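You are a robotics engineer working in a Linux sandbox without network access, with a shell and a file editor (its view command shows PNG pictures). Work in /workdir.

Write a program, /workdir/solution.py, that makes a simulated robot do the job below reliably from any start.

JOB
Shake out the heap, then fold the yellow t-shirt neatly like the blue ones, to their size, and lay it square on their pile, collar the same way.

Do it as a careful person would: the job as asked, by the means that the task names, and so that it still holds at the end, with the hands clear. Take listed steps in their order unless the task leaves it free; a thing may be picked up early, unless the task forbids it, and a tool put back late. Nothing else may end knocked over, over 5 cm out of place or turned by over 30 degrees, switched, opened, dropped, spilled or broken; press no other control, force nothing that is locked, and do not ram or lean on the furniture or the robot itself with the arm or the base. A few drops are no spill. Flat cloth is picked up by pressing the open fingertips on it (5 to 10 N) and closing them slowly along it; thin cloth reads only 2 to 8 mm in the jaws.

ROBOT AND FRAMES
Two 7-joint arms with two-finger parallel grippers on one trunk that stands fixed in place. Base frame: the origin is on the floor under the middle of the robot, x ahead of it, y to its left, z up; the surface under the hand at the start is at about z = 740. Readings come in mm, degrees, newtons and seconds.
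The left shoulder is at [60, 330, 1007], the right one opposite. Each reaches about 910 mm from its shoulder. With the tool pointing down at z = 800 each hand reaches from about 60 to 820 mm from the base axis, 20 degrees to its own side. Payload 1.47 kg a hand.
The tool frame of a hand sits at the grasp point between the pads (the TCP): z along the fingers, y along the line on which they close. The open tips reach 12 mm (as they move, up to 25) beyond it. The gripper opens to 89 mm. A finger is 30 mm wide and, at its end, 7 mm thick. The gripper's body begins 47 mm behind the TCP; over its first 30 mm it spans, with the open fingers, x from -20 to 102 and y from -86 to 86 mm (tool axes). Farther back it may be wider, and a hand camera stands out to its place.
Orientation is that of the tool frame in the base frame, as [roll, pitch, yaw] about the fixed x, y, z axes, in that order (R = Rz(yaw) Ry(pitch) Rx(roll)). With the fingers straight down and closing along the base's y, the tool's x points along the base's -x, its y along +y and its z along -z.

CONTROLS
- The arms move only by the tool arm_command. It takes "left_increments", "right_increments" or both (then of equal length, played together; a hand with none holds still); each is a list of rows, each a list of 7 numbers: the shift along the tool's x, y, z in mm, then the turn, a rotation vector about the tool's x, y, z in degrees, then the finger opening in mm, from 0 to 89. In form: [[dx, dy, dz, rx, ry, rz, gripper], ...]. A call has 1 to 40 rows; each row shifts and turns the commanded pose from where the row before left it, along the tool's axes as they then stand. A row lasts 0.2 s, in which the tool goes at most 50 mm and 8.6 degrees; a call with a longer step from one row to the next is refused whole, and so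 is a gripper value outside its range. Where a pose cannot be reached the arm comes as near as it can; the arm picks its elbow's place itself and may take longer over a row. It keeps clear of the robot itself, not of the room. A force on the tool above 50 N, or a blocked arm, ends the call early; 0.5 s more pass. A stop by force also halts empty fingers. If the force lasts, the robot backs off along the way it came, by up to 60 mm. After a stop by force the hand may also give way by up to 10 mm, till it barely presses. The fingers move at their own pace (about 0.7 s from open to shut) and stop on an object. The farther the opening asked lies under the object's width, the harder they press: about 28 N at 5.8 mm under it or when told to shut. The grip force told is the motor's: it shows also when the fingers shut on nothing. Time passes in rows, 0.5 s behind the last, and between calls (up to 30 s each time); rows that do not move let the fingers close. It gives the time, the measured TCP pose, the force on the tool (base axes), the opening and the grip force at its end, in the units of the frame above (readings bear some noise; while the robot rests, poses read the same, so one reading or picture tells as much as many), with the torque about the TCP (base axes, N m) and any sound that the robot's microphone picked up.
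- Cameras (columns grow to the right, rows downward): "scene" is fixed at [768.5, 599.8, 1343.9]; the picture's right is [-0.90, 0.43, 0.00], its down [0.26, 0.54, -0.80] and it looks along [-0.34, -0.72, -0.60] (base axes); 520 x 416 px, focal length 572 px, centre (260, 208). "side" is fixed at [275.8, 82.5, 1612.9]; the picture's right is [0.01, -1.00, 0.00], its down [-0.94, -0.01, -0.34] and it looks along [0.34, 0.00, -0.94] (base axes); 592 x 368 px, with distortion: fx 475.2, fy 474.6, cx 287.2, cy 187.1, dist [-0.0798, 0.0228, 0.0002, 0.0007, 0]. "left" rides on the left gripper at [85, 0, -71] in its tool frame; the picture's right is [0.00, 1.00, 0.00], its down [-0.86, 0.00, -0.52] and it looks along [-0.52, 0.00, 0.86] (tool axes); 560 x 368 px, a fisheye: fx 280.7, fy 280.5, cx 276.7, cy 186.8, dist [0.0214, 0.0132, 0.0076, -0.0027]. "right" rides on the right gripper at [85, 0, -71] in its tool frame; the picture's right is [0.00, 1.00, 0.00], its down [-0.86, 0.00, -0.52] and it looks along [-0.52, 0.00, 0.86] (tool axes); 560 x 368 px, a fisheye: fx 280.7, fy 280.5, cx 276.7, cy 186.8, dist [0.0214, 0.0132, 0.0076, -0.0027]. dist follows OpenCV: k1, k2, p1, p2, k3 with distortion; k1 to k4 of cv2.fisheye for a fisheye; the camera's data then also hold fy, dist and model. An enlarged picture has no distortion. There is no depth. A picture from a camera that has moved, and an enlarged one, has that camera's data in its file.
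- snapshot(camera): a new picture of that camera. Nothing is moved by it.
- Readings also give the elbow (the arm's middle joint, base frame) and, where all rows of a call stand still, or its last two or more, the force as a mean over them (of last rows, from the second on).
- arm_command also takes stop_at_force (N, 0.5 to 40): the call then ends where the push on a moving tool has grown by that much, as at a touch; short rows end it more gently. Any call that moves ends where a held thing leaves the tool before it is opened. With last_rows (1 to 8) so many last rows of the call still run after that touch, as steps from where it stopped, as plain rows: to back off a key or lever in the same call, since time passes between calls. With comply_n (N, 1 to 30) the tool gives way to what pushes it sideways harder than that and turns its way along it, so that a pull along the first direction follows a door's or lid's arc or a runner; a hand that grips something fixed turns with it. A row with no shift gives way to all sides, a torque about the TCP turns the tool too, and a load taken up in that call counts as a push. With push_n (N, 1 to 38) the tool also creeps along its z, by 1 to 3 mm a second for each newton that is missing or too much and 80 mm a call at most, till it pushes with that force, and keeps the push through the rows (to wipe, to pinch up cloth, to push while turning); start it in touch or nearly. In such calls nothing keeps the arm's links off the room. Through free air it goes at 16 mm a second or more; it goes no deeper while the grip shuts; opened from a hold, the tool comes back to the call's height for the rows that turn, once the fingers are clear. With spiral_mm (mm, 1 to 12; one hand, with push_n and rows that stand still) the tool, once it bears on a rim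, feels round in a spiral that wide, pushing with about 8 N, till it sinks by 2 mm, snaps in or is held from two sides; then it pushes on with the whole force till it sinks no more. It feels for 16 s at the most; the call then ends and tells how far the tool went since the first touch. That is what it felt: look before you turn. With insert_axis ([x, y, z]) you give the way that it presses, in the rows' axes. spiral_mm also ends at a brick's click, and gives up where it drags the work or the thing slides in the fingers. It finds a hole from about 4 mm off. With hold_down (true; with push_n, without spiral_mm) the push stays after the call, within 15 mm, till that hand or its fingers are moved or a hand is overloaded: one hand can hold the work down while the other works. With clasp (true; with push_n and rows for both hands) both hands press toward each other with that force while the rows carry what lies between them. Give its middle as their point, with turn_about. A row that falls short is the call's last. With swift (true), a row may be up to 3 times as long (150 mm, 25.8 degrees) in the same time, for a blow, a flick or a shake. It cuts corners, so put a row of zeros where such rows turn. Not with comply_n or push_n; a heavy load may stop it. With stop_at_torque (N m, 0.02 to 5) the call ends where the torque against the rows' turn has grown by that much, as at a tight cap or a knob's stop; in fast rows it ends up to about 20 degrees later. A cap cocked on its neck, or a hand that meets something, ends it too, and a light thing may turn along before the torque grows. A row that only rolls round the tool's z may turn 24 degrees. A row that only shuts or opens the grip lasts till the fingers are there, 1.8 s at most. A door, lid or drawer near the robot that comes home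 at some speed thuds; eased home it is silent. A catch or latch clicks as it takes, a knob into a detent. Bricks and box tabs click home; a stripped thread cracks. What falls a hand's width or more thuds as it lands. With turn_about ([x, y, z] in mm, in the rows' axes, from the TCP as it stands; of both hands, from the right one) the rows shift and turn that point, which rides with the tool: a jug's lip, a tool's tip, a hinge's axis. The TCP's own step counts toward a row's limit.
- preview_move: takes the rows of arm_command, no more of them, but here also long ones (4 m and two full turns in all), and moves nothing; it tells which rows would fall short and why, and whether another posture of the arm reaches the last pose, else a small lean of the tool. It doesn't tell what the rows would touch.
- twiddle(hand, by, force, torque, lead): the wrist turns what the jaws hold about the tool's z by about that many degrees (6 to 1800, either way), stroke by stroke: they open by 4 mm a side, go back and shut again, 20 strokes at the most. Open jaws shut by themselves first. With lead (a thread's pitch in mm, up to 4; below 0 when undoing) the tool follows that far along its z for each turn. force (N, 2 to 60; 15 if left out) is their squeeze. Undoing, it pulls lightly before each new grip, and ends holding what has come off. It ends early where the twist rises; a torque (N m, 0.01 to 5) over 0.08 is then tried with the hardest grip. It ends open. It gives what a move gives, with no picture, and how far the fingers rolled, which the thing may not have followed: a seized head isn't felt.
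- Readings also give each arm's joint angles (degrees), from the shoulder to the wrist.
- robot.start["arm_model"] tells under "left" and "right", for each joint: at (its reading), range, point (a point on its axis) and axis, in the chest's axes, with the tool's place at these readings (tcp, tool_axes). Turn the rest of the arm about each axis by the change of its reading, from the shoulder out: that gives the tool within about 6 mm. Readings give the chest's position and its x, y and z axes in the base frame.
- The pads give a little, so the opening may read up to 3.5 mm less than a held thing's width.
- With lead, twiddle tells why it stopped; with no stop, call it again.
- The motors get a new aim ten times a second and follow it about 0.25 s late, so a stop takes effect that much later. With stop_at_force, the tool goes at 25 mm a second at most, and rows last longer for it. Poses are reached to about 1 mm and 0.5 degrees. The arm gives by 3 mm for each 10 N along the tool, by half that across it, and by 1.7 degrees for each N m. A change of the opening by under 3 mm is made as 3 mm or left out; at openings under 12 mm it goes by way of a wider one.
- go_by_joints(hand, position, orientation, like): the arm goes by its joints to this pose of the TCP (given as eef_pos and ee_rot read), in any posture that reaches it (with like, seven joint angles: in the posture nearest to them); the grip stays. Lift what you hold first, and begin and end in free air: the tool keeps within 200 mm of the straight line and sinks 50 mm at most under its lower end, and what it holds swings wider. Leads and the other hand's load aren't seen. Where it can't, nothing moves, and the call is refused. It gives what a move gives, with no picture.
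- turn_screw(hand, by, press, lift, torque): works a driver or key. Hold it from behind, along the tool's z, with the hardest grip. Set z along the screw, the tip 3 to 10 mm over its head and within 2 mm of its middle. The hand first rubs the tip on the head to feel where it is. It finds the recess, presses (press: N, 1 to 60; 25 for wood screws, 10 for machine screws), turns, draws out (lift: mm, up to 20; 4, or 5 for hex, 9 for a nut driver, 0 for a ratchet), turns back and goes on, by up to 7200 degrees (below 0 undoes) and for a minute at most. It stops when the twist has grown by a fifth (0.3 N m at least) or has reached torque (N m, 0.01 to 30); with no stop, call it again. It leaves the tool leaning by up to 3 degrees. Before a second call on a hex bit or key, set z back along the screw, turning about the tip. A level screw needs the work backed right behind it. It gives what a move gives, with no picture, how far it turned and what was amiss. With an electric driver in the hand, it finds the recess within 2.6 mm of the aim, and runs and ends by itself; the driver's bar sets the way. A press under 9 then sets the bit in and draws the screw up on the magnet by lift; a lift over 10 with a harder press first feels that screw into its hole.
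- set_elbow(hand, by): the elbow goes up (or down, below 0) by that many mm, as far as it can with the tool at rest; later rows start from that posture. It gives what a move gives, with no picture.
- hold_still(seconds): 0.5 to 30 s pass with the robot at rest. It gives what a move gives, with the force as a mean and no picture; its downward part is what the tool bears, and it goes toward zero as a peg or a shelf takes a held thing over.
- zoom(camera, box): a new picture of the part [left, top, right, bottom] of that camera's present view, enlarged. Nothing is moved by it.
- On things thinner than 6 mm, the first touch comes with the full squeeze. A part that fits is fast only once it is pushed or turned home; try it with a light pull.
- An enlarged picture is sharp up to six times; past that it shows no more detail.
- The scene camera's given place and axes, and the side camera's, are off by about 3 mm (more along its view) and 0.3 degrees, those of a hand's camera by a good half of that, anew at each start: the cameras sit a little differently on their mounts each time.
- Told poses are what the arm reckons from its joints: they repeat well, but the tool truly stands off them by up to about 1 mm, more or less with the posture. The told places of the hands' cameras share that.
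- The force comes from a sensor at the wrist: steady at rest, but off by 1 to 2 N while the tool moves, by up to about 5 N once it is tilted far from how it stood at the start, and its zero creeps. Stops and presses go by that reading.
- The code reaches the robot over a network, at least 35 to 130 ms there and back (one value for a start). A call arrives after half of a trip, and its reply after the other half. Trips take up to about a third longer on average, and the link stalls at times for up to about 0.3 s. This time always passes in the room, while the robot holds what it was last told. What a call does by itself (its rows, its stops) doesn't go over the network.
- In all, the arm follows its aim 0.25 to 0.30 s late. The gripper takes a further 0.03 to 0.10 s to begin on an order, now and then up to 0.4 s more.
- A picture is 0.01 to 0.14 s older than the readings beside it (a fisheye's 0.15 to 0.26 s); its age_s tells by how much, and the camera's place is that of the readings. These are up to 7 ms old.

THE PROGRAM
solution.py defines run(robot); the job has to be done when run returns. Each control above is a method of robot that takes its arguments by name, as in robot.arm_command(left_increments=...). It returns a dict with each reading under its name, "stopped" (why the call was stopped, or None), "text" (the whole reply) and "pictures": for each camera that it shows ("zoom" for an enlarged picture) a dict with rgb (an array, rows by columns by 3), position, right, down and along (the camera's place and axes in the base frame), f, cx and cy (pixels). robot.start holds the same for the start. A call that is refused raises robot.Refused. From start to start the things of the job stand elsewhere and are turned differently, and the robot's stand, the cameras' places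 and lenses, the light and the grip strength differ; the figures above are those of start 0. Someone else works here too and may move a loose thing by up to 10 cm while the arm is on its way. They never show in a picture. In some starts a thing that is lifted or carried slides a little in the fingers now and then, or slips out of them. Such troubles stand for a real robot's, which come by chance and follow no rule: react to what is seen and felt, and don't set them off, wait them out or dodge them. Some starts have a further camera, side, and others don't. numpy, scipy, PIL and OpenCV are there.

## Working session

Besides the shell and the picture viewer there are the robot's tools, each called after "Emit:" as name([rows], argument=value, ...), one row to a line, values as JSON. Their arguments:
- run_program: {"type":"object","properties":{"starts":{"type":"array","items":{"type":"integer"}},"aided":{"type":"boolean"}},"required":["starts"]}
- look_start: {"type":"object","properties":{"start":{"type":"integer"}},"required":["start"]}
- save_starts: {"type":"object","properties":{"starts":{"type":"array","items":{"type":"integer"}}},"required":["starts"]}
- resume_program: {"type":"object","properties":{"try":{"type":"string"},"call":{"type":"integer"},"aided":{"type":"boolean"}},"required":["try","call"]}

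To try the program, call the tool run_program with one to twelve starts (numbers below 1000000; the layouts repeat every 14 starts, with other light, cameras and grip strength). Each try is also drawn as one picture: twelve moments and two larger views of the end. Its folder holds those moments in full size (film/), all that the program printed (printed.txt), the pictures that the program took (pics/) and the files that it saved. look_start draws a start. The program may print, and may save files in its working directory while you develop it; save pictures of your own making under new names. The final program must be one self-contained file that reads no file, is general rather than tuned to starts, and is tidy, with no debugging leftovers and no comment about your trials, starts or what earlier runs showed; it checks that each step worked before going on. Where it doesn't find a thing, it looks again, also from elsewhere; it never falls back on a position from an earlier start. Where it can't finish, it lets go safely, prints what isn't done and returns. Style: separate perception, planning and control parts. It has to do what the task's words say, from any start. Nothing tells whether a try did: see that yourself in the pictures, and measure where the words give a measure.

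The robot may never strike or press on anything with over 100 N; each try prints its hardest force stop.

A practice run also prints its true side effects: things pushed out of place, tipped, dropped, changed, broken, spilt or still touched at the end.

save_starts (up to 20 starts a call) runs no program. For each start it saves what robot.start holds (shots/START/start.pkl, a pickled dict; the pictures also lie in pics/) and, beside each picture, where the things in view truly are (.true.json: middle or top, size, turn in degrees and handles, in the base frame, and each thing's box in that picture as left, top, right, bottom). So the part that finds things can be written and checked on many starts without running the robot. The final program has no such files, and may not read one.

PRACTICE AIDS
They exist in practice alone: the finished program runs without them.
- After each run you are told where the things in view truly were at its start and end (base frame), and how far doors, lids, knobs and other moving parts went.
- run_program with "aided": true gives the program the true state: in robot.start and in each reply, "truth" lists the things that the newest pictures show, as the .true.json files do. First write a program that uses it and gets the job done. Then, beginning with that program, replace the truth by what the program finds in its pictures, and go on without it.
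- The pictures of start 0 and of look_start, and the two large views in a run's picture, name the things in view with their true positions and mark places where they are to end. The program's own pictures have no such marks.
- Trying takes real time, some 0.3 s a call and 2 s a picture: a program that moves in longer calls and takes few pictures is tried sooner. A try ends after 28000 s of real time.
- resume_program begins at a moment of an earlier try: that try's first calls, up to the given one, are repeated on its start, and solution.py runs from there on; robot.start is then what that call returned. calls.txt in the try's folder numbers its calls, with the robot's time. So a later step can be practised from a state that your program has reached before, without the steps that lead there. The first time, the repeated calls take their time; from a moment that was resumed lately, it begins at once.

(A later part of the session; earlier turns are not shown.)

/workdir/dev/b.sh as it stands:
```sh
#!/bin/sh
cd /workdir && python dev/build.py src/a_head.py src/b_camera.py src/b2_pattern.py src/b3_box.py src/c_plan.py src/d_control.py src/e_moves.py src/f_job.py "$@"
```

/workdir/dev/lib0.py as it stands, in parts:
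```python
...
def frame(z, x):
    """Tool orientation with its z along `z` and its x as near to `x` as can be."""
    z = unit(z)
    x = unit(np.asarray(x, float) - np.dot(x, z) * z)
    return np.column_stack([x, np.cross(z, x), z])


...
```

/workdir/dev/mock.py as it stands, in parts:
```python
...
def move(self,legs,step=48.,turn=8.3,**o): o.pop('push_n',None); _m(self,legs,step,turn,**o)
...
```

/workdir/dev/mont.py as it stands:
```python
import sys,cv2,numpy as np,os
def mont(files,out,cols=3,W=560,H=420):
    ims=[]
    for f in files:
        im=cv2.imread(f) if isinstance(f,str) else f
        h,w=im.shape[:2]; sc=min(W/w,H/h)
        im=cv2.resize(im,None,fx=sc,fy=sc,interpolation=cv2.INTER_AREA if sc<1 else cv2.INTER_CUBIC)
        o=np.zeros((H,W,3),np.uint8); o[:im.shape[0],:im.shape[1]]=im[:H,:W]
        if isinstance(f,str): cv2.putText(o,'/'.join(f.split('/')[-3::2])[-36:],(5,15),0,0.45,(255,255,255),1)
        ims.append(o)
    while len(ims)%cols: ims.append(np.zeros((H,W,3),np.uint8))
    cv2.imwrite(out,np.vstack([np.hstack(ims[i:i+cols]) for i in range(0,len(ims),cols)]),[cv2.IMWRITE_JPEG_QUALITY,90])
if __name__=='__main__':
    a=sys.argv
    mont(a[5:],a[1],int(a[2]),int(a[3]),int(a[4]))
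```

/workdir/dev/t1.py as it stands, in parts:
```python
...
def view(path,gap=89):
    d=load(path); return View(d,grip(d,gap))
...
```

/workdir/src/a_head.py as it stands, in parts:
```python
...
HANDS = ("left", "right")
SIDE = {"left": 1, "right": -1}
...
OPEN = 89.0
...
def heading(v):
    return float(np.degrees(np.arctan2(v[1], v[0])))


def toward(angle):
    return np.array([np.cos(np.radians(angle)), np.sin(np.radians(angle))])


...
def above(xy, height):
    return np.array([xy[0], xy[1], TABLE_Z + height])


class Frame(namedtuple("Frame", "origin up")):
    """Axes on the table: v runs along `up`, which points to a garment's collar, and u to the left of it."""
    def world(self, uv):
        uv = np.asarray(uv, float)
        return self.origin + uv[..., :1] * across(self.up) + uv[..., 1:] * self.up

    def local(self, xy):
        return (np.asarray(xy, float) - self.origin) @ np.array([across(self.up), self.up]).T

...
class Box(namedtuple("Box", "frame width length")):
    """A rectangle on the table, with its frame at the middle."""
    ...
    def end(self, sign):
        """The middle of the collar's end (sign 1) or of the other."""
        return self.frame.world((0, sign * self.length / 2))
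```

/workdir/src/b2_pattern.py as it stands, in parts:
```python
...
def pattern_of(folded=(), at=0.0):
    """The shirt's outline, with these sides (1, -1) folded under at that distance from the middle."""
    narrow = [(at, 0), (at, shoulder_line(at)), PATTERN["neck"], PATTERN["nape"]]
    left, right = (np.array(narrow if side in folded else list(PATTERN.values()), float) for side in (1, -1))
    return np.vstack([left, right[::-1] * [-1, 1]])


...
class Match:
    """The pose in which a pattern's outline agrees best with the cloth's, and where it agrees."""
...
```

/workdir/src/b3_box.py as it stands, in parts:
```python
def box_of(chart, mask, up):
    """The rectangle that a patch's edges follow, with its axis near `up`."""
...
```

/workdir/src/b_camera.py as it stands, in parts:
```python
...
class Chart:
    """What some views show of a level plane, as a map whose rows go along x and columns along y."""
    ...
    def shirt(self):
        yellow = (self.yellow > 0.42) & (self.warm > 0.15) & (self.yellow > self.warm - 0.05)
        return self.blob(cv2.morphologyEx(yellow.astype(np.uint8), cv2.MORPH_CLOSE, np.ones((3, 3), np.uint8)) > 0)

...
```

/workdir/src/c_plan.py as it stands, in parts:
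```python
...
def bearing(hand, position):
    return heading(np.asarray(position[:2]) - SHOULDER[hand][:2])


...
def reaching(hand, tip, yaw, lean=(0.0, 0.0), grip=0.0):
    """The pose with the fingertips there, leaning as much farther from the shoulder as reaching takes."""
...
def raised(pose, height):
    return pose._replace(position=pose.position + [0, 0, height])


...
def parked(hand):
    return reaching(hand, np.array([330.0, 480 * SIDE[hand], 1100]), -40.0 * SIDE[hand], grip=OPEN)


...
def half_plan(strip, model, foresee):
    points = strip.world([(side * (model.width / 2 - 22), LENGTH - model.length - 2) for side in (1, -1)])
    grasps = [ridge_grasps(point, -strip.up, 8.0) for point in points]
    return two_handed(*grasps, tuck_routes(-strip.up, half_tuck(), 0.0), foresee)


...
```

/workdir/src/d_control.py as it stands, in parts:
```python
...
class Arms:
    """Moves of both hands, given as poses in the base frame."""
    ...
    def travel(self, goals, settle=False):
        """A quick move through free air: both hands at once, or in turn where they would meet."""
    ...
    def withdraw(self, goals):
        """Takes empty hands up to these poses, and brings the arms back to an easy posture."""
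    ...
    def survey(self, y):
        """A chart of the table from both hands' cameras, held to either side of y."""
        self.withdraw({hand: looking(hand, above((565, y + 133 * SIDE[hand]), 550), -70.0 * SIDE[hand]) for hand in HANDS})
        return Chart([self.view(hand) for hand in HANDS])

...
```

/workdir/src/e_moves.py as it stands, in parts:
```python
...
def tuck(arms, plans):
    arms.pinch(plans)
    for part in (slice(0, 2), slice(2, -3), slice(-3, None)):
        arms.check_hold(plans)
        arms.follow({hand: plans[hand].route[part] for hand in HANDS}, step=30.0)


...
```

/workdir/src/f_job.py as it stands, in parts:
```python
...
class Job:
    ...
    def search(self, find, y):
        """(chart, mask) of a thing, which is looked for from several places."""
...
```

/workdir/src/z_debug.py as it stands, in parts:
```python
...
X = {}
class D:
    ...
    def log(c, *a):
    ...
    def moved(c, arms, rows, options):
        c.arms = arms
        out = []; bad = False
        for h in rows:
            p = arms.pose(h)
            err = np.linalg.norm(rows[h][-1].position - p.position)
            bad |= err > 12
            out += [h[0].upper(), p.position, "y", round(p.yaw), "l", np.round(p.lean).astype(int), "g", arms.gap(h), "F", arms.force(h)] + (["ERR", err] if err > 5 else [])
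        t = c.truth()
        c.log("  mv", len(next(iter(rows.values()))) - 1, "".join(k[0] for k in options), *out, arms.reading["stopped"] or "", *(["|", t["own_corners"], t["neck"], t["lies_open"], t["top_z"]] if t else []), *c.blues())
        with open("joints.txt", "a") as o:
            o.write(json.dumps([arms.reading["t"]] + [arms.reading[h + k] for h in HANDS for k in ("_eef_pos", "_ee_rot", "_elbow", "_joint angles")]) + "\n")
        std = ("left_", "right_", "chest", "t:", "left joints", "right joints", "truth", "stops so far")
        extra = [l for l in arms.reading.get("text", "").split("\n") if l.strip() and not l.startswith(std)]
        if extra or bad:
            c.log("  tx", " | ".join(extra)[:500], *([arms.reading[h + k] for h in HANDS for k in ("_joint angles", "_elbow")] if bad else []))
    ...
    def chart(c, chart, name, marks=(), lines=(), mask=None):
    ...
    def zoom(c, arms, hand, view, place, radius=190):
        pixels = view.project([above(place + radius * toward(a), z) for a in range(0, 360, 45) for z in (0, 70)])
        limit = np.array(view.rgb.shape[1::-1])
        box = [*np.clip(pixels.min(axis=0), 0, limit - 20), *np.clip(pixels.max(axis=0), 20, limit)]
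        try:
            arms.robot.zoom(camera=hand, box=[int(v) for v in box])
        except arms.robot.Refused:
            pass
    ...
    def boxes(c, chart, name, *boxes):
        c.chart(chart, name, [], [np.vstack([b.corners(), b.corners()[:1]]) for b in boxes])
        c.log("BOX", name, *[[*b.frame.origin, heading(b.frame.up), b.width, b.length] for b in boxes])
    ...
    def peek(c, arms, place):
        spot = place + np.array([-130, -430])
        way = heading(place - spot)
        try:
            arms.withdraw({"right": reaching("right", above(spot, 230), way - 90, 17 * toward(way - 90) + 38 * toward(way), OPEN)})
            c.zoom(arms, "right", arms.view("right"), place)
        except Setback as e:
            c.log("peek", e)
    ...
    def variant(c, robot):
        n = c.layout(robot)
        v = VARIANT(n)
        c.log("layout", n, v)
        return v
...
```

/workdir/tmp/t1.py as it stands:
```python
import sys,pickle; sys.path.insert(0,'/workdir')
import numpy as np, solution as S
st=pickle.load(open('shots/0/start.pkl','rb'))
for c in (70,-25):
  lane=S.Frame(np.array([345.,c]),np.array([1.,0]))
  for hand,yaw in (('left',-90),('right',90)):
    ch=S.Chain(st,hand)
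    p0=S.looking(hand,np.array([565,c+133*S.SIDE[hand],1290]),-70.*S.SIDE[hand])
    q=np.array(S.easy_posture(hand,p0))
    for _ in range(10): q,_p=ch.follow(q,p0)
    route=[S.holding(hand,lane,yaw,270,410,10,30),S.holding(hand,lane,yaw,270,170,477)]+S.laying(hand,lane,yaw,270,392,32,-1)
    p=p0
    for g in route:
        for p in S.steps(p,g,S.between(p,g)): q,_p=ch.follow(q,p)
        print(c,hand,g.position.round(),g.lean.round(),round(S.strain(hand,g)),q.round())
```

View /workdir/tmp/m1.jpg

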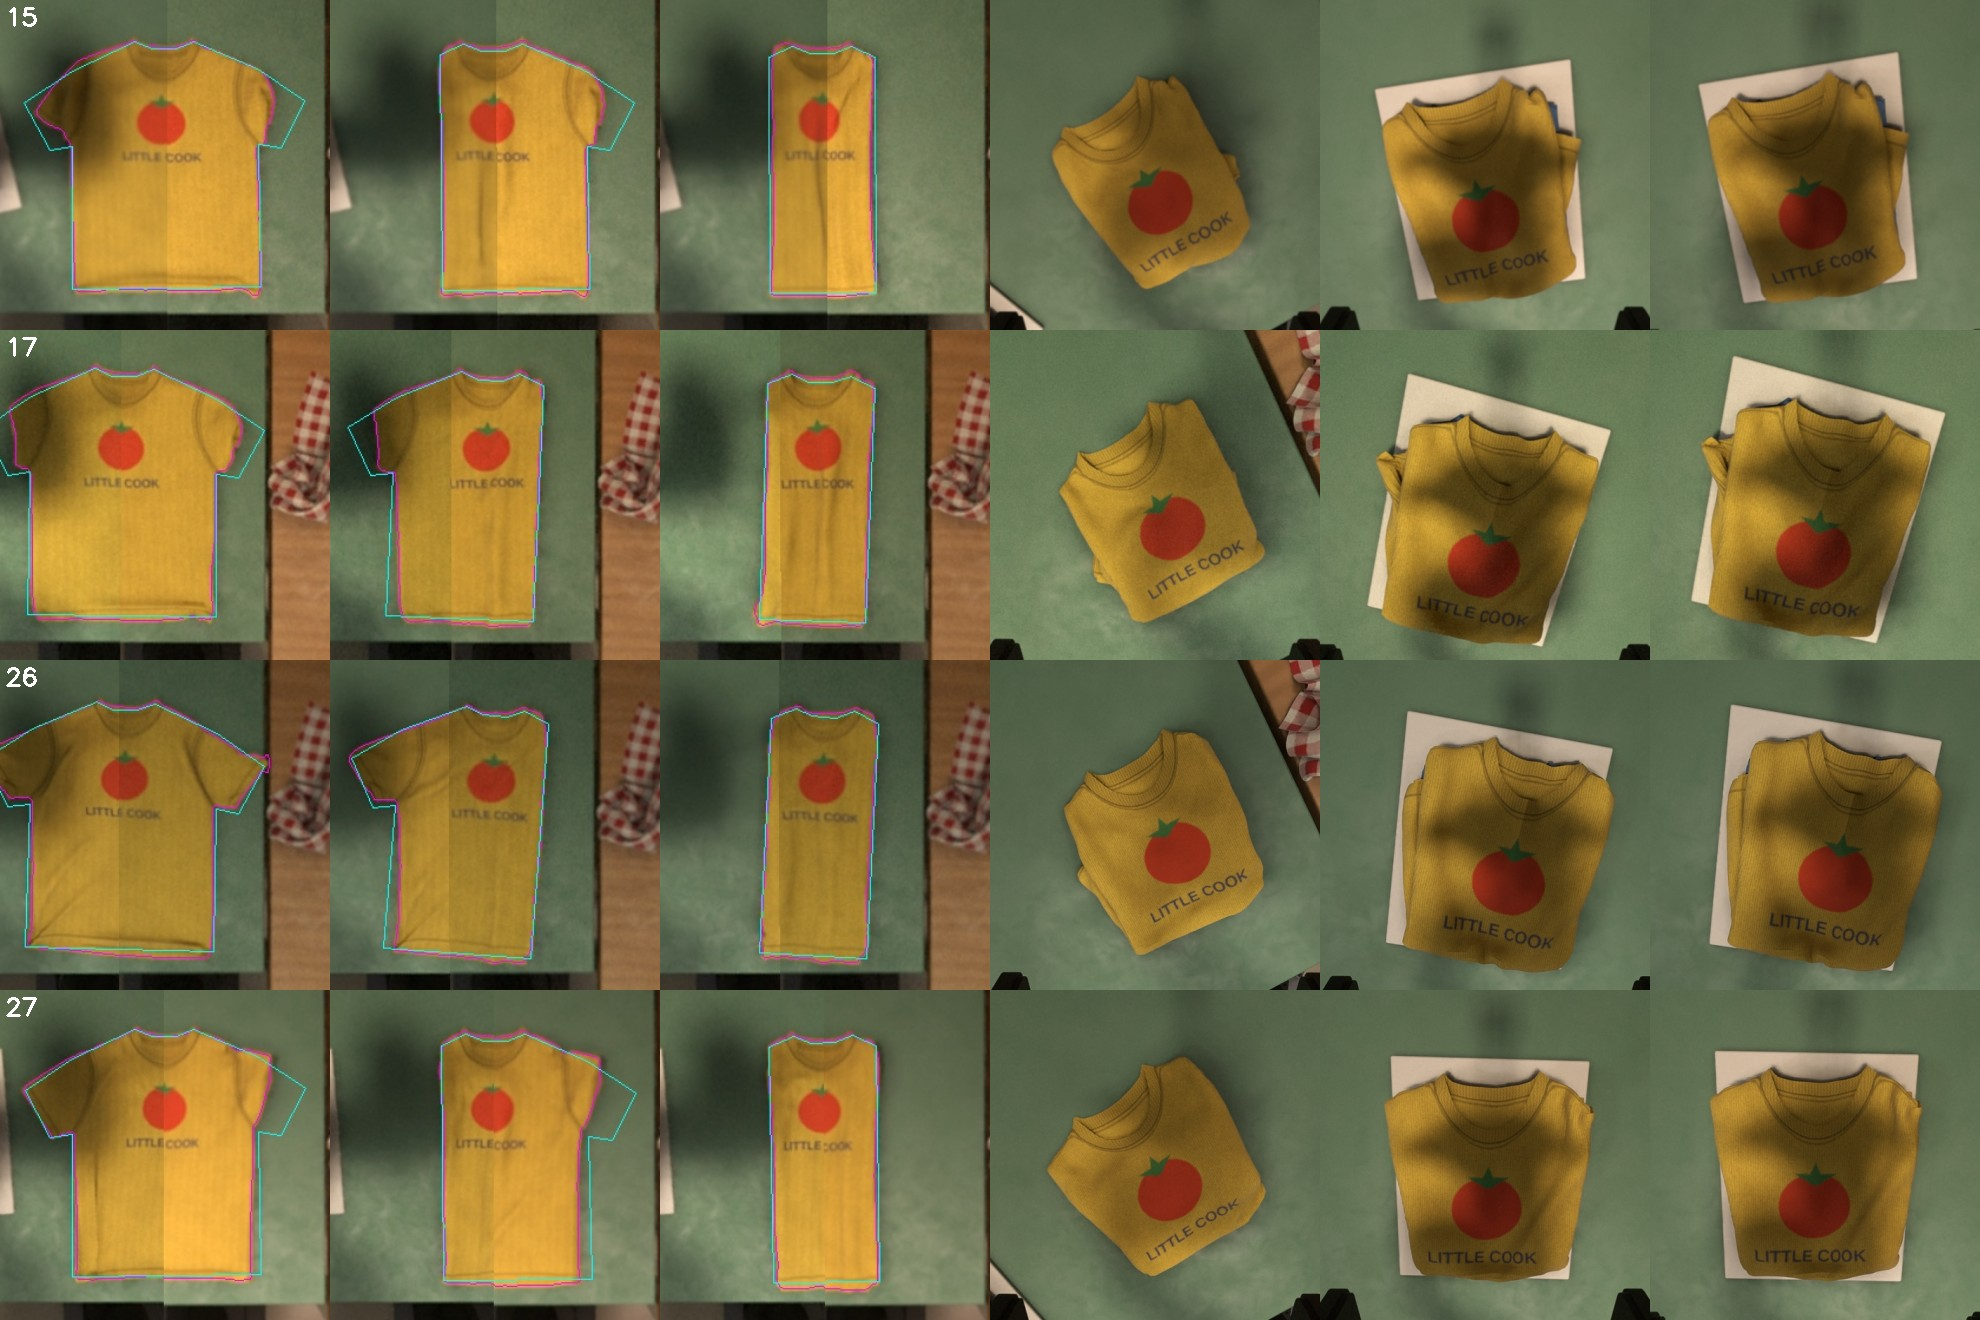

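```bash
cd /workdir; cat > dev/trace.py <<'E'
# python dev/trace.py run starts: own corners in the shirt's frame at the stages
import sys,re,json,numpy as np
def num(s): return json.loads(s)
for s in sys.argv[2:]:
    L=open(f'/workdir/runs/{sys.argv[1]}_start{s}/log.txt').read().split('\n'); last=None; out=[]; up=None
    for l in L:
        m=re.search(r'\| (\[\[.*?\]\]) (\[.*?\]) ([\d.]+) (\d+)',l)
        if m and ' mv ' in l: last=(np.array(num(m[1]),float),np.array(num(m[2]),float),int(m[4]))
        tag=None
        if 'STATE' in l:
            m=re.search(r'up (\S+) (\[.*?\])',l); up=float(m[1]); out=[]; tag='flat'
        if ' SIDE ' in l: tag='side'
        if ' NEAT ' in l:
            m=re.search(r'NEAT (\[.*?\]) (\S+)',l); up=float(m[2]); tag='pack'
        if tag:
            c,n,top=last
            if tag=='side': up=np.degrees(np.arctan2(*(n[:2]-c[:2,:2].mean(0))[::-1])) if len(out)==2 else up
            U=np.array([np.cos(np.radians(up)),np.sin(np.radians(up))]); A=np.array([-U[1],U[0]])
            loc=(c[:,:2]-n[:2])@np.array([A,U]).T
            out.append(f"{tag} hem {loc[0,0]:4.0f},{loc[0,1]:4.0f} {loc[1,0]:4.0f},{loc[1,1]:4.0f} cuff {loc[2,0]:4.0f},{loc[2,1]:4.0f} {loc[3,0]:4.0f},{loc[3,1]:4.0f} top {top-740}")
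    print('==',s); print('\n'.join(out[:4]+out[-1:]))
E
python dev/trace.py 021 14 15 17 18 19 20 21 22 23 24 26 27; grep -B4 -A3 SETBACK runs/021_start15/log.txt | cut -c1-220
```

```text
== 14
flat hem  150,-412 -146,-411 cuff -184,-107  103, -98 top 28
side hem  154,-410  -48,-409 cuff   37, -81  110, -95 top 22
side hem   48,-409  -48,-411 cuff   43, -80  -28, -95 top 26
pack hem   56,-151  -38,-157 cuff   33, -73  -24, -88 top 45
pack hem   64, -44  -68, -25 cuff   31, -66  -26, -87 top 89
== 15
flat hem  148,-418 -156,-423 cuff -179,-122  209,-107 top 27
side hem   48,-422 -155,-424 cuff -180,-123  -32, -93 top 27
side hem   41,-418  -41,-419 cuff   27, -83  -41, -96 top 30
pack hem   38,-154  -46,-143 cuff   37, -77  -31, -87 top 43
pack hem   34, -24  -73, -45 cuff   34, -74  -36, -80 top 89
== 17
flat hem  142,-418 -148,-415 cuff -184,-107  154, -74 top 31
side hem  141,-414   -9,-412 cuff   49, -67  160, -73 top 19
side hem   59,-413  -59,-409 cuff   44, -73  -38, -96 top 26
pack hem  108,-134  -31,-137 cuff   42, -58  -31, -88 top 44
pack hem  127, -44  -31, -26 cuff   47, -52  -26, -88 top 87
== 18
flat hem  156,-431 -163,-421 cuff -147, -67  168, -85 top 25
side hem   21,-421 -162,-419 cuff -149, -66  -35, -91 top 24
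side hem   21,-423  -21,-414 cuff  -15, -80   14, -93 top 30
pack hem   33,-150  -25,-130 cuff    6, -85   32, -83 top 41
pack hem   31, -25  -46, -32 cuff   10, -81   30, -86 top 95
== 19
flat hem  163,-421 -148,-411 cuff -153, -77  205,-111 top 28
side hem   21,-424 -145,-410 cuff -156, -74  -30, -86 top 25
side hem   43,-422  -43,-407 cuff   15, -86  -26, -89 top 31
pack hem   24,-135  -76,-135 cuff   14, -77  -40, -75 top 43
pack hem   34,  -7  -82, -27 cuff   17, -72  -39, -61 top 92
== 20
flat hem  161,-431 -156,-412 cuff -138, -50  235, -90 top 19
side hem   27,-427 -154,-412 cuff -137, -51  -33, -89 top 23
side hem   20,-423  -20,-407 cuff   27, -75  -35, -91 top 25
pack hem   15,-109  -49,-107 cuff   17, -60  -35, -66 top 42
pack hem   20, -20  -55, -39 cuff   15, -64  -35, -69 top 90
== 21
flat hem  150,-420 -152,-415 cuff -142, -73  237, -93 top 26
side hem   28,-425 -152,-413 cuff -147, -74  -31,-103 top 27
side hem   25,-425  -25,-406 cuff   21, -71  -36,-107 top 27
pack hem   18,-110  -45,-111 cuff   30, -59  -35, -81 top 38
pack hem   33, -22  -43, -30 cuff   38, -48  -26, -75 top 83
== 22
flat hem  155,-416 -145,-413 cuff -237, -77  234, -93 top 23
side hem  160,-411  -23,-404 cuff   45, -73  236, -89 top 24
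side hem   43,-389  -43,-400 cuff   46, -72  -23, -89 top 24
pack hem   38,-116  -39, -97 cuff   35, -69  -24, -77 top 41
pack hem   34, -25  -61, -35 cuff   37, -54  -22, -82 top 91
== 23
flat hem  150,-415 -148,-420 cuff -132, -74  212,-110 top 26
side hem  144,-421  -28,-418 cuff   34, -68  229,-108 top 23
side hem   17,-424  -17,-413 cuff   35, -71  -20, -86 top 29
pack hem   17,-117  -23,-110 cuff   28, -59  -25, -76 top 43
pack hem   21, -29  -36, -25 cuff   33, -57  -20, -79 top 85
== 24
flat hem  145,-411 -152,-412 cuff -186,-125  240, -83 top 28
side hem   33,-417 -160,-406 cuff -198,-121  -32, -92 top 26
side hem   38,-413  -38,-403 cuff   27, -76  -31, -92 top 27
pack hem   47,-117  -24,-103 cuff   38, -63  -34, -68 top 39
pack hem   64, -17  -32, -26 cuff   41, -56  -33, -59 top 85
== 26
flat hem  160,-408 -151,-422 cuff -234, -82  241, -85 top 20
side hem  162,-402   -9,-409 cuff   56, -79  243, -75 top 23
side hem   46,-418  -46,-408 cuff   53, -85  -34, -81 top 24
pack hem   85,-108  -20,-111 cuff   45, -63  -23, -67 top 38
pack hem  112, -38  -27, -38 cuff   52, -55  -14, -65 top 90
== 27
flat hem  146,-418 -139,-416 cuff -153, -74  239, -85 top 42
side hem   45,-418 -137,-415 cuff -155, -74  -29, -88 top 42
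side hem   42,-412  -42,-415 cuff   21, -74  -37, -83 top 26
pack hem   35,-111  -52,-129 cuff   11, -56   -5, -50 top 45
pack hem   43, -13  -77, -12 cuff   11, -56   -5, -47 top 89
 261.9  2896s   mv 4 p L [585,-1.7,769] y -22 l [0,0] g 80 F [0.2,0.3,5.6]  | [[541,39,741],[552,-45,741],[622,37,743],[610,-31,747]] [700,0,742] 0.28 779
 267.3  2975s   mv 24 p L [813,443,768] y -8 l [16,-2] g 81 F [0.4,-2,7.6]  | [[758,462,741],[797,380,741],[841,483,745],[846,414,748]] [927,467,742] 0.28 786
 268.5  2996s   mv 2  L [812,443,843] y -8 l [16,-2] g 80 F [-0.2,-0.1,0.8] ERR 5.66 stopped in row 2 (left hand): the held thing left the tool; the commanded pose is now the measured one | [[757,463,741],[796,381,741],[
 268.5  2996s   tx stopped in row 2 (left hand): the held thing left the tool; the commanded pose is now the measured one
 268.5  2996s SETBACK stopped in row 2 (left hand): the held thing left the tool; the commanded pose is now the measured one
 270.9  3000s   mv 5  L [810,443,920] y -8 l [15,-2] g 80 F [0.3,0,0.2] R [331,-482,1125] y 40 l [0,0] g 89 F [0,0.4,0.2]  | [[757,463,741],[796,381,741],[839,486,746],[846,416,747]] [925,472,742] 0.29 784
 273.0  3003s   mv 0 j L [773,436,1075] y 9 l [23,3] g 80 F [0.5,0.1,0.3]  | [[757,463,741],[796,381,741],[839,486,746],[846,416,747]] [925,472,742] 0.29 784
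 274.8  3005s   mv 2 s L [771,437,1078] y 9 l [23,4] g 89 F [-0.2,-0.1,0]  | [[757,463,741],[796,381,741],[839,486,746],[846,416,747]] [925,472,742] 0.29 784
```

```bash
cd /workdir; cat > dev/trace2.py <<'E'
import sys,re,json,numpy as np
for s in sys.argv[2:]:
    L=open(f'/workdir/runs/{sys.argv[1]}_start{s}/log.txt').read().split('\n')
    i0=max(i for i,l in enumerate(L) if 'STATE' in l); i1=min(i for i,l in enumerate(L) if ' NEAT ' in l and i>i0)
    print('==',s,L[i0][L[i0].index(' up '):]); on=False; n=0
    for l in L[i0:i1]:
        if ' PLAN ' in l: print('   ',l[14:150]); on=True; n=0
        m=re.search(r'L (\[.*?\]) y.*? g (\S+) F.* R (\[.*?\]) y.*? g (\S+) F.*\| (\[\[.*?\]\]) (\[.*?\]) ([\d.]+) (\d+)',l)
        if m and on and n<4:
            n+=1; print(l[:7],'L',m[1],m[2],'R',m[3],m[4],'|',m[5],m[6])
E
python dev/trace2.py 021 14 17 26 23 | cut -c1-190
```

```text
== 14  up 0.62 [373,74] area 127968
    PLAN left at [392,6.75] closing 91 slant 0 open 40 yaw 1 lean [10,0] cost 27 end lean [26,8]
    PLAN right at [750,4.62] closing 91 slant 0 open 40 yaw 1 lean [20,0] cost 14 end lean [20,32]
 234.3  L [392,5.6,770] 4 R [751,5.3,770] 4.8 | [[365,221,751],[375,-35,749],[686,-100,742],[680,182,748]] [780,81,742]
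 237.1  L [380,147,910] 4 R [739,137,904] 4.4 | [[367,233,750],[364,130,845],[702,116,753],[680,182,747]] [778,141,802]
 239.8  L [380,-66,774] 4.4 R [743,-78,768] 4.8 | [[367,171,751],[371,-36,741],[697,55,741],[682,127,748]] [778,18,742]
 243.6  L [384,-102,854] 24 R [748,-111,851] 24 | [[366,168,751],[370,-34,742],[697,54,741],[682,127,748]] [778,18,742]
    PLAN left at [744,90] closing -90 slant 0 open 40 yaw 0 lean [10,0] cost 8.72 end lean [0,-34]
    PLAN right at [390,81] closing -90 slant 0 open 40 yaw 0 lean [20,0] cost 31 end lean [20,-8]
 259.9  L [745,90,769] 4.8 R [387,84,770] 4.8 | [[366,137,747],[369,-31,742],[697,55,741],[686,104,745]] [780,20,742]
 262.1  L [738,-47,908] 4.8 R [377,-60,910] 4.8 | [[362,-45,849],[366,-39,742],[698,56,741],[680,-38,777]] [783,-43,814]
 264.7  L [744,106,768] 4.8 R [379,86,773] 4.8 | [[366,64,741],[366,-30,742],[698,59,741],[682,-11,749]] [777,16,742]
 266.9  L [744,138,852] 24 R [384,122,854] 24 | [[368,65,742],[366,-31,743],[697,59,741],[682,-12,749]] [777,16,742]
    PLAN left at [583,81] closing -12 slant 0 open 40 yaw 78 lean [-2,-10] cost 33 end lean [20,-26]
    PLAN right at [584,-55] closing 12 slant 0 open 40 yaw 102 lean [-2,10] cost 19.9 end lean [32,10]
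 285.7  L [584,81,770] 4.4 R [585,-54,769] 3.2 | [[393,71,742],[391,-31,743],[696,59,741],[682,-12,748]] [776,16,742]
 287.8  L [705,89,896] 2.5 R [705,-62,895] 2.5 | [[584,77,742],[576,-21,742],[706,56,741],[705,-12,762]] [801,12,745]
 290.8  L [484,94,779] 2.5 R [480,-63,779] 2.5 | [[544,71,741],[538,-23,741],[622,48,741],[604,-10,762]] [694,15,742]
 293.0  L [450,90,861] 24 R [449,-61,862] 24 | [[544,71,741],[538,-23,741],[622,48,741],[607,-9,760]] [695,15,742]
== 17  up -0.58 [375,72] area 135572
    PLAN left at [390,3.93] closing 89 slant 0 open 40 yaw -1 lean [10,0] cost 22 end lean [10,8]
    PLAN right at [750,-5.69] closing 89 slant 0 open 40 yaw -1 lean [20,0] cost 18.61 end lean [4,32]
 170.5  L [390,0,769] 3.2 R [749,-6.4,770] 3.2 | [[367,207,747],[368,-49,754],[690,-109,741],[713,220,741]] [784,66,742]
 172.5  L [381,144,912] 3.2 R [743,128,903] 3.2 | [[366,225,746],[365,127,832],[710,107,751],[710,219,741]] [783,121,799]
 176.1  L [383,-63,774] 3.2 R [748,-84,770] 3.2 | [[364,149,746],[364,-3,741],[711,54,741],[706,165,741]] [777,2,742]
 178.1  L [385,-99,854] 24 R [748,-117,850] 24 | [[364,149,746],[365,-1,741],[711,54,741],[706,165,741]] [777,4,742]
    PLAN left at [746,82] closing -93 slant 0 open 40 yaw -3 lean [10,0] cost 5.5 end lean [9,-32]
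    PLAN right at [387,91] closing -93 slant 0 open 40 yaw -3 lean [20,-1] cost 36 end lean [20,-1]
 196.1  L [746,83,769] 3.6 R [386,95,771] 6.8 | [[368,119,745],[366,0,741],[711,55,741],[710,147,741]] [779,4,742]
 198.9  L [736,-53,905] 3.6 R [365,-48,910] 3.6 | [[351,-27,867],[363,-4,742],[710,55,742],[682,-21,756]] [777,-63,807]
 201.6  L [744,99,768] 3.6 R [376,93,774] 3.6 | [[371,106,741],[363,-4,741],[711,57,741],[677,-22,745]] [778,4,742]
 203.6  L [747,132,849] 24 R [382,131,853] 24 | [[375,115,742],[364,-3,741],[710,56,741],[677,-22,745]] [777,3,742]
    PLAN left at [582,81] closing -2 slant 0 open 40 yaw 88 lean [0,0] cost 21 end lean [8,0]
    PLAN right at [577,-57] closing -2 slant 0 open 40 yaw 88 lean [1,30] cost 30 end lean [34,45]
 222.5  L [581,79,770] 7.2 R [578,-59,772] 7.2 | [[407,119,742],[398,-8,742],[710,56,741],[677,-22,745]] [777,3,742]
 224.6  L [704,80,896] 6 R [699,-77,893] 3.2 | [[587,108,742],[597,-21,742],[715,53,741],[697,-28,760]] [791,4,744]
 227.8  L [490,87,783] 6.4 R [476,-73,774] 3.2 | [[562,121,742],[553,-18,741],[634,51,741],[600,-21,761]] [690,7,742]
 230.2  L [453,88,863] 24 R [442,-64,860] 24 | [[562,121,742],[553,-18,741],[635,51,741],[602,-20,760]] [691,7,742]
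== 26  up -1.62 [368,77] area 140816
    PLAN left at [377,8.44] closing 88 slant 0 open 40 yaw -2 lean [10,0] cost 18.88 end lean [27,19]
    PLAN right at [741,-7.91] closing 88 slant 0 open 40 yaw -2 lean [20,-1] cost 18.62 end lean [5,32]
 140.2  L [378,4,768] 2.5 R [742,-5.9,771] 6.5 | [[375,225,752],[358,-49,750],[699,-146,750],[702,302,751]] [782,61,742]
 143.0  L [369,149,911] 2.5 R [736,127,903] 3.6 | [[376,245,751],[358,130,832],[694,98,748],[702,302,751]] [777,117,808]
 146.0  L [361,-64,771] 2.5 R [737,-88,770] 3.6 | [[370,168,752],[359,-2,741],[691,52,742],[700,240,752]] [766,-7,748]
 148.8  L [365,-99,854] 24 R [738,-119,850] 24 | [[371,168,752],[359,-2,741],[691,53,741],[700,240,752]] [768,-5,748]
    PLAN left at [739,74] closing -94 slant 0 open 40 yaw -4 lean [10,-1] cost 8.95 end lean [-3,-34]
    PLAN right at [382,95] closing -94 slant 0 open 40 yaw -4 lean [20,-1] cost 36 end lean [20,-1]
 165.4  L [739,74,769] 4 R [379,98,771] 2.9 | [[365,132,750],[359,-2,741],[692,53,741],[716,204,751]] [771,-6,746]
 167.5  L [725,-62,906] 4 R [356,-44,909] 2.9 | [[345,-20,857],[358,-7,742],[690,53,742],[683,-33,756]] [769,-69,803]
 170.1  L [740,91,769] 3.6 R [371,97,773] 2.9 | [[357,87,741],[358,-7,741],[690,55,741],[685,-32,745]] [769,-6,744]
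 172.3  L [743,123,851] 24 R [378,135,855] 24 | [[359,86,742],[358,-7,741],[690,55,741],[685,-32,745]] [769,-7,745]
    PLAN left at [575,78] closing -3 slant 0 open 40 yaw 87 lean [-1,-10] cost 26 end lean [7,-10]
    PLAN right at [568,-60] closing 9 slant 0 open 40 yaw 99 lean [-2,10] cost 25 end lean [33,24]
 190.7  L [574,79,770] 6.8 R [568,-58,770] 3.2 | [[388,93,742],[388,-10,741],[690,54,741],[684,-32,745]] [768,-7,742]
 192.9  L [710,79,910] 6.1 R [703,-75,909] 3.2 | [[611,80,741],[613,-21,742],[687,40,747],[706,-36,758]] [784,-9,747]
 196.0  L [481,90,782] 6.1 R [463,-69,776] 3.2 | [[583,83,741],[572,-21,741],[625,40,741],[614,-28,756]] [684,-9,742]
 199.1  L [444,89,863] 24 R [432,-62,862] 24 | [[583,83,741],[572,-21,741],[625,40,741],[615,-28,755]] [684,-10,742]
== 23  up -0.93 [371,55] area 133172
    PLAN left at [388,-12.36] closing 89 slant 0 open 40 yaw -1 lean [20,0] cost 27 end lean [36,19]
    PLAN right at [745,-24] closing 89 slant 0 open 40 yaw -1 lean [20,0] cost 14 end lean [21,32]
 236.4  L [386,-13.5,770] 5.9 R [746,-24,771] 3.2 | [[370,196,742],[363,-61,751],[707,-71,741],[677,258,741]] [787,47,743]
 239.3  L [376,127,910] 3.2 R [740,111,904] 3.2 | [[370,222,742],[359,117,834],[708,87,762],[674,257,741]] [779,94,804]
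 242.3  L [371,-65,771] 3.2 R [737,-85,768] 3.2 | [[359,163,744],[359,-10,741],[711,46,741],[674,243,741]] [778,11,742]
 245.2  L [377,-100,852] 24 R [741,-118,849] 24 | [[359,163,743],[360,-9,742],[711,47,741],[674,243,741]] [778,12,742]
    PLAN left at [743,81] closing -92 slant 0 open 40 yaw -2 lean [10,0] cost 5.5 end lean [9,-32]
    PLAN right at [379,86] closing -92 slant 0 open 40 yaw -2 lean [20,-1] cost 36 end lean [36,-9]
 262.4  L [743,83,769] 4.1 R [376,89,771] 3.2 | [[360,135,744],[360,-7,742],[711,47,741],[697,217,744]] [780,13,742]
 264.6  L [733,-55,906] 4.1 R [361,-54,910] 3.2 | [[348,-35,840],[360,-10,742],[709,47,741],[692,-23,753]] [779,-61,819]
 267.2  L [739,98,769] 3.5 R [364,91,772] 3.2 | [[353,49,742],[365,8,742],[708,50,741],[691,-4,748]] [778,14,742]
 269.8  L [743,128,852] 24 R [371,127,852] 24 | [[355,44,742],[365,9,742],[708,50,741],[691,-4,748]] [778,13,742]
    PLAN left at [580,77] closing -2 slant 0 open 40 yaw 88 lean [0,-10] cost 27 end lean [8,-10]
    PLAN right at [576,-59] closing -2 slant 0 open 40 yaw -92 lean [0,-10] cost 25 end lean [32,-11]
 289.2  L [581,77,770] 7.6 R [576,-57,770] 5.9 | [[387,46,742],[397,4,742],[706,50,741],[690,-4,749]] [776,14,742]
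 291.4  L [714,82,909] 6.8 R [706,-64,910] 3.2 | [[619,36,742],[620,1,742],[709,47,741],[706,-9,760]] [793,12,742]
 294.5  L [487,88,783] 6.8 R [472,-55,780] 3.2 | [[573,37,741],[578,-4,741],[631,44,745],[610,-7,760]] [688,14,742]
 296.5  L [450,87,863] 24 R [440,-56,862] 24 | [[573,37,741],[578,-4,741],[631,45,744],[612,-7,759]] [689,14,742]
```

```bash
cd /workdir; cat > dev/widths.py <<'E'
import sys,re
sys.argv,args=sys.argv[:1],sys.argv[1:]
exec(open('/workdir/dev/t1.py').read().split("if __name__")[0])
def prof(chart,mask,box,vs):
    u,v=box.frame.local(chart.xy[mask]).T
    return ' '.join(f"{u[abs(v-x)<4].min():.0f}:{u[abs(v-x)<4].max():.0f}({np.ptp(u[abs(v-x)<4]):.0f})" for x in vs)
for s in args[1:]:
    d=f'/workdir/runs/{args[0]}_start{s}'
    log=open(d+'/log.txt').read()
    ups=[float(m) for m in re.findall(r'NEAT \[.*?\] (\S+)',log)]
    P=sorted(glob.glob(d+'/pics/*_left.png')+glob.glob(d+'/pics/*_right.png'))
    pairs=[(a,b) for a,b in zip(P,P[1:]) if a.endswith('left.png') and b.endswith('right.png') and int(b.split('/')[-1][:3])==int(a.split('/')[-1][:3])+1]
    print('==',s)
    for a,b in pairs[-2:-1]:
        c=Chart([view(a),view(b)],8); m=c.shirt(); bx=box_of(c,m,toward(ups[0])); print(' strip',round(bx.length),prof(c,m,bx,(-190,-100,-20,60,150)))
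    Z=[z for z in sorted(glob.glob(d+'/pics/*_zoom.png'))]
    zs=[]
    for f in Z:
        im=cv2.imread(f); h,w=im.shape[:2]; c=im[h//2-30:h//2+30,w//2-30:w//2+30].reshape(-1,3).mean(0)
        if c[2]>1.6*c[0]+10: zs.append(f)
    for f,h,up in ((zs[0],14,ups[0]),(zs[-2],62,ups[-1])):
        n=int(f.split('/')[-1][:3]); c=Chart([view(f'{d}/pics/{n-1:03d}_left.png')],h); m=c.shirt(); bx=box_of(c,m,toward(up)); print(' pack ',round(bx.length),prof(c,m,bx,(-85,-40,0,35,65)))
E
python dev/widths.py 021 14 15 17 18 19 20 21 22 23 24 26 27
```

```text
== 14
 strip 427 -86:84(170) -86:88(174) -87:89(176) -85:89(174) -89:89(178)
 pack  219 -91:89(180) -93:93(186) -93:93(186) -95:93(188) -93:93(186)
 pack  231 -88:84(173) -87:88(175) -89:92(182) -94:96(190) -98:97(195)
== 15
 strip 425 -89:89(178) -81:85(166) -80:84(164) -82:86(168) -84:88(172)
 pack  234 -76:88(164) -92:90(182) -87:93(180) -87:95(182) -87:93(180)
 pack  234 -75:93(168) -73:94(167) -89:97(186) -104:101(205) -81:102(183)
== 17
 strip 428 -92:96(188) -91:81(172) -91:83(174) -90:84(174) -93:87(180)
 pack  227 -98:88(186) -100:103(202) -104:92(196) -101:92(192) -99:89(188)
 pack  226 -95:83(178) -95:88(183) -102:90(192) -107:101(208) -109:110(218)
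== 18
 strip 431 -82:88(170) -82:86(168) -82:86(168) -85:84(168) -89:90(178)
 pack  221 -93:93(186) -98:94(192) -100:98(198) -98:100(198) -100:100(200)
 pack  222 -84:88(171) -91:88(179) -95:94(189) -97:99(196) -101:101(201)
== 19
 strip 421 -90:92(182) -83:92(174) -83:89(172) -85:87(172) -91:91(182)
 pack  225 -95:93(188) -100:94(194) -103:99(202) -96:103(198) -96:102(198)
 pack  222 -91:94(185) -94:94(188) -99:96(195) -102:100(202) -101:102(203)
== 20
 strip 427 -85:86(171) -87:81(169) -88:80(169) -91:82(173) -93:93(187)
 pack  219 -90:92(182) -97:95(192) -103:98(200) -96:100(196) -97:101(198)
 pack  223 -89:93(182) -92:94(186) -93:96(188) -98:100(197) -94:101(195)
== 21
 strip 431 -85:84(169) -82:85(167) -84:85(169) -84:85(169) -89:92(181)
 pack  227 -91:92(183) -93:94(187) -101:99(200) -94:101(195) -98:99(197)
 pack  226 -85:91(177) -87:93(180) -96:97(193) -99:100(198) -100:100(200)
== 22
 strip 424 -81:83(164) -84:85(168) -86:86(172) -86:88(174) -92:90(182)
 pack  220 -93:91(184) -94:94(188) -97:97(194) -96:96(192) -94:96(190)
 pack  226 -82:81(163) -84:88(173) -88:91(179) -93:92(185) -94:94(189)
== 23
 strip 431 -80:83(162) -83:86(168) -84:84(168) -85:85(170) -90:90(180)
 pack  223 -90:89(179) -91:89(180) -92:93(184) -90:93(183) -93:92(185)
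 pack  227 -87:90(177) -87:88(175) -88:90(178) -91:94(185) -93:94(187)
== 24
 strip 427 -83:83(166) -83:81(164) -83:80(162) -82:82(164) -90:90(180)
 pack  222 -87:86(173) -89:88(177) -94:98(191) -94:98(193) -98:99(197)
 pack  226 -88:78(166) -91:84(175) -93:92(185) -95:97(192) -97:97(194)
== 26
 strip 426 -89:90(178) -87:90(176) -89:90(178) -88:90(178) -92:92(184)
 pack  230 -100:91(190) -102:97(199) -107:104(211) -107:94(201) -104:88(193)
 pack  231 -96:91(187) -95:99(194) -103:104(207) -106:107(213) -106:104(211)
== 27
 strip 430 -87:83(170) -86:86(172) -85:87(172) -88:88(176) -93:95(188)
 pack  218 -97:92(188) -101:95(197) -106:103(209) -110:109(219) -107:109(216)
 pack  223 -88:94(182) -98:97(194) -103:102(204) -107:107(215) -109:109(218)
```

```bash
cd /workdir; sed -i 's/\[t\["own_corners"\], t\["neck"\], t\["lies_open"\], t\["top_z"\]\]/XX/; s/t\["own_corners"\], t\["neck"\], t\["lies_open"\], t\["top_z"\]\] if t/t["own_corners"], t["neck"], t["lies_open"], t["top_z"], "C", [p[:2] for p in t["corners"]]] if t/' src/z_debug.py; grep -n '"C"' src/z_debug.py | cut -c1-80; cat > dev/y2.py <<'E'


def VARIANT(n):
    return dict(half=150, lift=62, lenient=True)


def pat(arms, hand, points, height, rise):
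    poses = [reaching(hand, above(p, height), bearing(hand, points[0]) * 0.0) for p in points]
    arms.travel({hand: raised(poses[0], rise + 40)})
    for k in range(0, len(poses), 4):
        legs = []
        for pose in poses[k:k + 4]:
            legs += [{hand: raised(pose, rise), "rows": 2}, {hand: pose, "rows": 2}, {hand: pose}, {hand: raised(pose, rise), "rows": 2}]
        arms.move(legs)
    arms.travel({hand: parked(hand)})


def side_look(arms, place):
    spot = place + np.array([-60, -330])
    way = heading(place - spot)
    arms.withdraw({"right": reaching("right", above(spot, 110), way - 90, 17 * toward(way - 90) + 50 * toward(way), OPEN)})
    D.zoom(arms, "right", arms.view("right"), place, 230)
    arms.travel({"right": parked("right")})


def run(robot):
    arms = Arms(robot)
    D.arms = arms
    X.update(D.variant(robot))
    chart = arms.survey(70)
    box = box_of(chart, chart.shirt(), np.array([1.0, 0]))
    D.boxes(chart, "strip", box)
    arms.travel({h: parked(h) for h in HANDS})
    D.peek(arms, box.frame.origin)
    arms.travel({h: parked(h) for h in HANDS})
    for side, hand in ((1, "left"), (-1, "right")):
        pat(arms, hand, box.frame.world([(side * (box.width / 2 - 16), v) for v in np.linspace(-190, 165, 8)]), 3.0, 38)
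    D.peek(arms, box.frame.origin)
    chart = arms.survey(70)
    box = box_of(chart, chart.shirt(), np.array([1.0, 0]))
    D.boxes(chart, "strip", box)
    strip = Match(chart, chart.shirt(), pattern_of([1, -1], 88), Frame(box.end(-1), box.frame.up))
    tuck(arms, half_plan(strip.frame, Box(box.frame, 182, 220), arms.foresee))
    chart = arms.survey(70)
    box = box_of(chart, chart.shirt(), np.array([1.0, 0]))
    D.boxes(chart, "packet", box)
    arms.travel({h: parked(h) for h in HANDS})
    D.peek(arms, box.frame.origin)
    arms.travel({h: parked(h) for h in HANDS})
    for side, hand in ((1, "left"), (-1, "right")):
        pat(arms, hand, box.frame.world([(side * (box.width / 2 - 20), v) for v in (60, 10, -40, -90)] + [(side * 28, -92)]), 9.0, 48)
    D.peek(arms, box.frame.origin)
    chart = arms.survey(70)
    D.boxes(chart, "packet", box_of(chart, chart.shirt(), np.array([1.0, 0])))
E
dev/b.sh dev/y2.py
```

```text
46:        c.log("  mv", len(next(iter(rows.values()))) - 1, "".join(k[0] for k 
```

Emit:
resume_program(try="014_start3", call=82, aided=true)

```text
start 3: the program ran to its end; ended at 279 s after 62 calls; force stops 0; side effects: none; picture: runs/022_start3/film.png
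truly, at the start (base frame, mm): yellow t-shirt middle [555.0, 148.0, 775.0], its own corners (two of the hem, then the upper outer ends) [[562.0, 192.0, 741.0], [582.0, 142.0, 742.0], [564.0, 32.0, 741.0], [497.0, 188.0, 741.0]], the middle of its top edge [554.0, 118.0, 796.0], 18% lying open; folded blue t-shirt middle [589.0, 570.0, 779.0], turned -78.0 degrees; folded blue t-shirt middle [600.0, 582.0, 758.0], turned -80.0 degrees; white laundry board middle [594.0, 575.0, 744.0], turned -79.0 degrees; napkin middle [619.0, -275.0, 753.0], its own corners [[577.0, -243.0, 741.0], [625.0, -181.0, 743.0], [789.0, -253.0, 741.0], [544.0, -397.0, 741.0]], 41% lying open
truly, at the end (base frame, mm): yellow t-shirt middle [555.0, 62.0, 752.0], its own corners (two of the hem, then the upper outer ends) [[565.0, 101.0, 741.0], [569.0, 7.0, 741.0], [601.0, 87.0, 749.0], [595.0, 35.0, 754.0]], the middle of its top edge [676.0, 60.0, 743.0], 32% lying open
```

```bash
cd /workdir; grep -vE " tx " runs/022_start3/log.txt | sed -E 's/ y -?[0-9]+ l \[[-0-9,]*\]//g; s/F \[[^]]*\]//g' | awk '{ if ($0 ~ /\|/) { split($0,a,"|"); if (a[2]!=prev) print substr(a[1],1,60) "|" a[2]; prev=a[2]} else print }' | cut -c1-210; python dev/mont.py tmp/m1.jpg 2 800 600 runs/022_start3/pics/*_zoom.png
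```

```text
 159.3     1s layout 11 {half:150 lift:62 lenient:True}
 160.0     2s   mv 0 j R [544,-119,1198] g 89   | [[347,105,742],[349,7,742],[682,90,741],[677,39,745]] [760,56,748] 0.53 768 C [[343,150],[342,-22],[751,-30],[760,128]]
 162.6     8s BOX strip [551,54,-0.71,187,429]
 165.0    10s   mv 4 s L [331,480,1125] g 89  R [331,-480,11| [[347,105,742],[349,7,742],[682,90,741],[677,39,745]] [760,56,748] 0.53 768 C [[343,150],[342,-22],[751,-30],[760,128]] BLUE [[589,570,12]]
 167.6    13s   mv 0 j R [411,-389,990] g 89   | [[347,105,742],[349,7,742],[682,90,741],[677,39,745]] [760,56,748] 0.53 768 C [[343,150],[342,-22],[751,-30],[760,128]]
 180.2    51s   mv 28  L [513,132,805] g 0   | [[348,107,742],[349,7,742],[682,90,741],[677,39,746]] [760,56,748] 0.53 768 C [[344,152],[342,-22],[751,-30],[760,128]]
 186.4    74s   mv 28  L [716,130,804] g 0   | [[348,107,742],[349,7,742],[682,90,741],[677,39,746]] [760,58,746] 0.53 768 C [[344,152],[342,-22],[751,-30],[756,140]]
 196.5   109s   mv 28  R [513,-23,806] g 0   | [[348,107,742],[349,8,742],[682,90,741],[677,39,746]] [760,58,746] 0.55 768 C [[344,152],[341,-21],[751,-30],[756,140]]
 202.7   146s   mv 28  R [714,-27,806] g 0   | [[348,107,742],[349,8,742],[682,90,741],[677,39,746]] [760,57,746] 0.55 767 C [[344,152],[341,-21],[750,-33],[756,139]]
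 214.8   169s BOX strip [551,54,-0.67,192,429]
 214.8   173s costs [37]
 221.4   178s   mv 9 s L [544,151,833] g 40  R [540,-12.3,83| [[348,107,742],[349,8,742],[682,90,741],[677,39,746]] [760,57,746] 0.55 767 C [[344,152],[341,-21],[750,-33],[756,139]] BLUE [[589,570,12],[600,582,
 222.6   182s   mv 3  L [544,130,777] g 40  R [540,-11.5,774| [[348,107,742],[349,8,742],[682,90,741],[677,39,746]] [760,57,746] 0.55 767 C [[344,152],[341,-21],[750,-33],[756,139]]
 222.6   182s PLAN left at [562,125] closing -1 slant 0 open 40 yaw 89 lean [0,-20] cost 29 end lean [19,-36]
 222.6   182s PLAN right at [559,-13.4] closing -1 slant 0 open 40 yaw 89 lean [0,0] cost 0 end lean [32,-1]
 224.7   203s   mv 8 p L [565,125,772] g 7.2  ERR 8.35 R [56| [[379,108,742],[380,4,742],[683,90,741],[676,39,746]] [760,56,745] 0.51 767 C [[376,153],[374,-27],[750,-34],[756,139]] BLUE [[589,570,12]]
 226.9   224s   mv 8  L [697,134,909] g 3.6  R [692,-20,909]| [[606,101,742],[612,1,742],[674,83,746],[687,33,761]] [776,53,749] 0.25 899 C [[604,-28],[768,-35],[779,135],[588,142]]
 229.8   255s   mv 12  L [463,144,778] g 3.6  R [456,-16.2,7| [[565,101,741],[570,7,741],[600,87,752],[594,35,755]] [673,61,744] 0.29 776 C [[471,161],[465,-40],[660,-34],[669,144]]
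 231.8   268s   mv 6  L [429,138,862] g 24  R [424,-14.5,862| [[565,101,741],[570,7,741],[601,87,751],[594,35,755]] [674,60,745] 0.31 777 C [[461,154],[461,-39],[660,-35],[670,144]]
 239.0   279s BOX packet [566,59,0.13,202,228]
 248.1   291s   mv 5 s L [629,142,863] g 0   | [[565,101,741],[570,7,741],[601,87,751],[594,35,755]] [674,60,745] 0.31 777 C [[461,154],[461,-39],[660,-35],[670,144]] BLUE [[589,570,12],[600,582,10]]
 254.2   322s   mv 28  L [477,141,822] g 0   | [[565,101,742],[570,7,741],[601,87,750],[595,35,755]] [675,61,744] 0.31 773 C [[460,156],[462,-38],[660,-34],[671,147]] BLUE [[589,570,12]]
 256.2   332s   mv 7  L [476,88,821] g 0   | [[565,101,741],[570,7,741],[601,87,750],[595,35,755]] [675,61,744] 0.31 773 C [[460,155],[462,-38],[660,-34],[671,147]]
 266.1   368s   mv 28  R [475,-23,821] g 0   | [[565,101,741],[569,7,741],[601,87,749],[595,35,754]] [676,60,743] 0.32 773 C [[459,155],[458,-39],[658,-36],[671,146]]
 268.0   376s   mv 7  R [473,30,821] g 0   | [[565,101,741],[569,7,741],[601,87,749],[595,35,754]] [676,60,743] 0.32 772 C [[459,155],[458,-39],[657,-36],[671,146]]
 278.9   397s BOX packet [567,60,-0.08,204,230]
```

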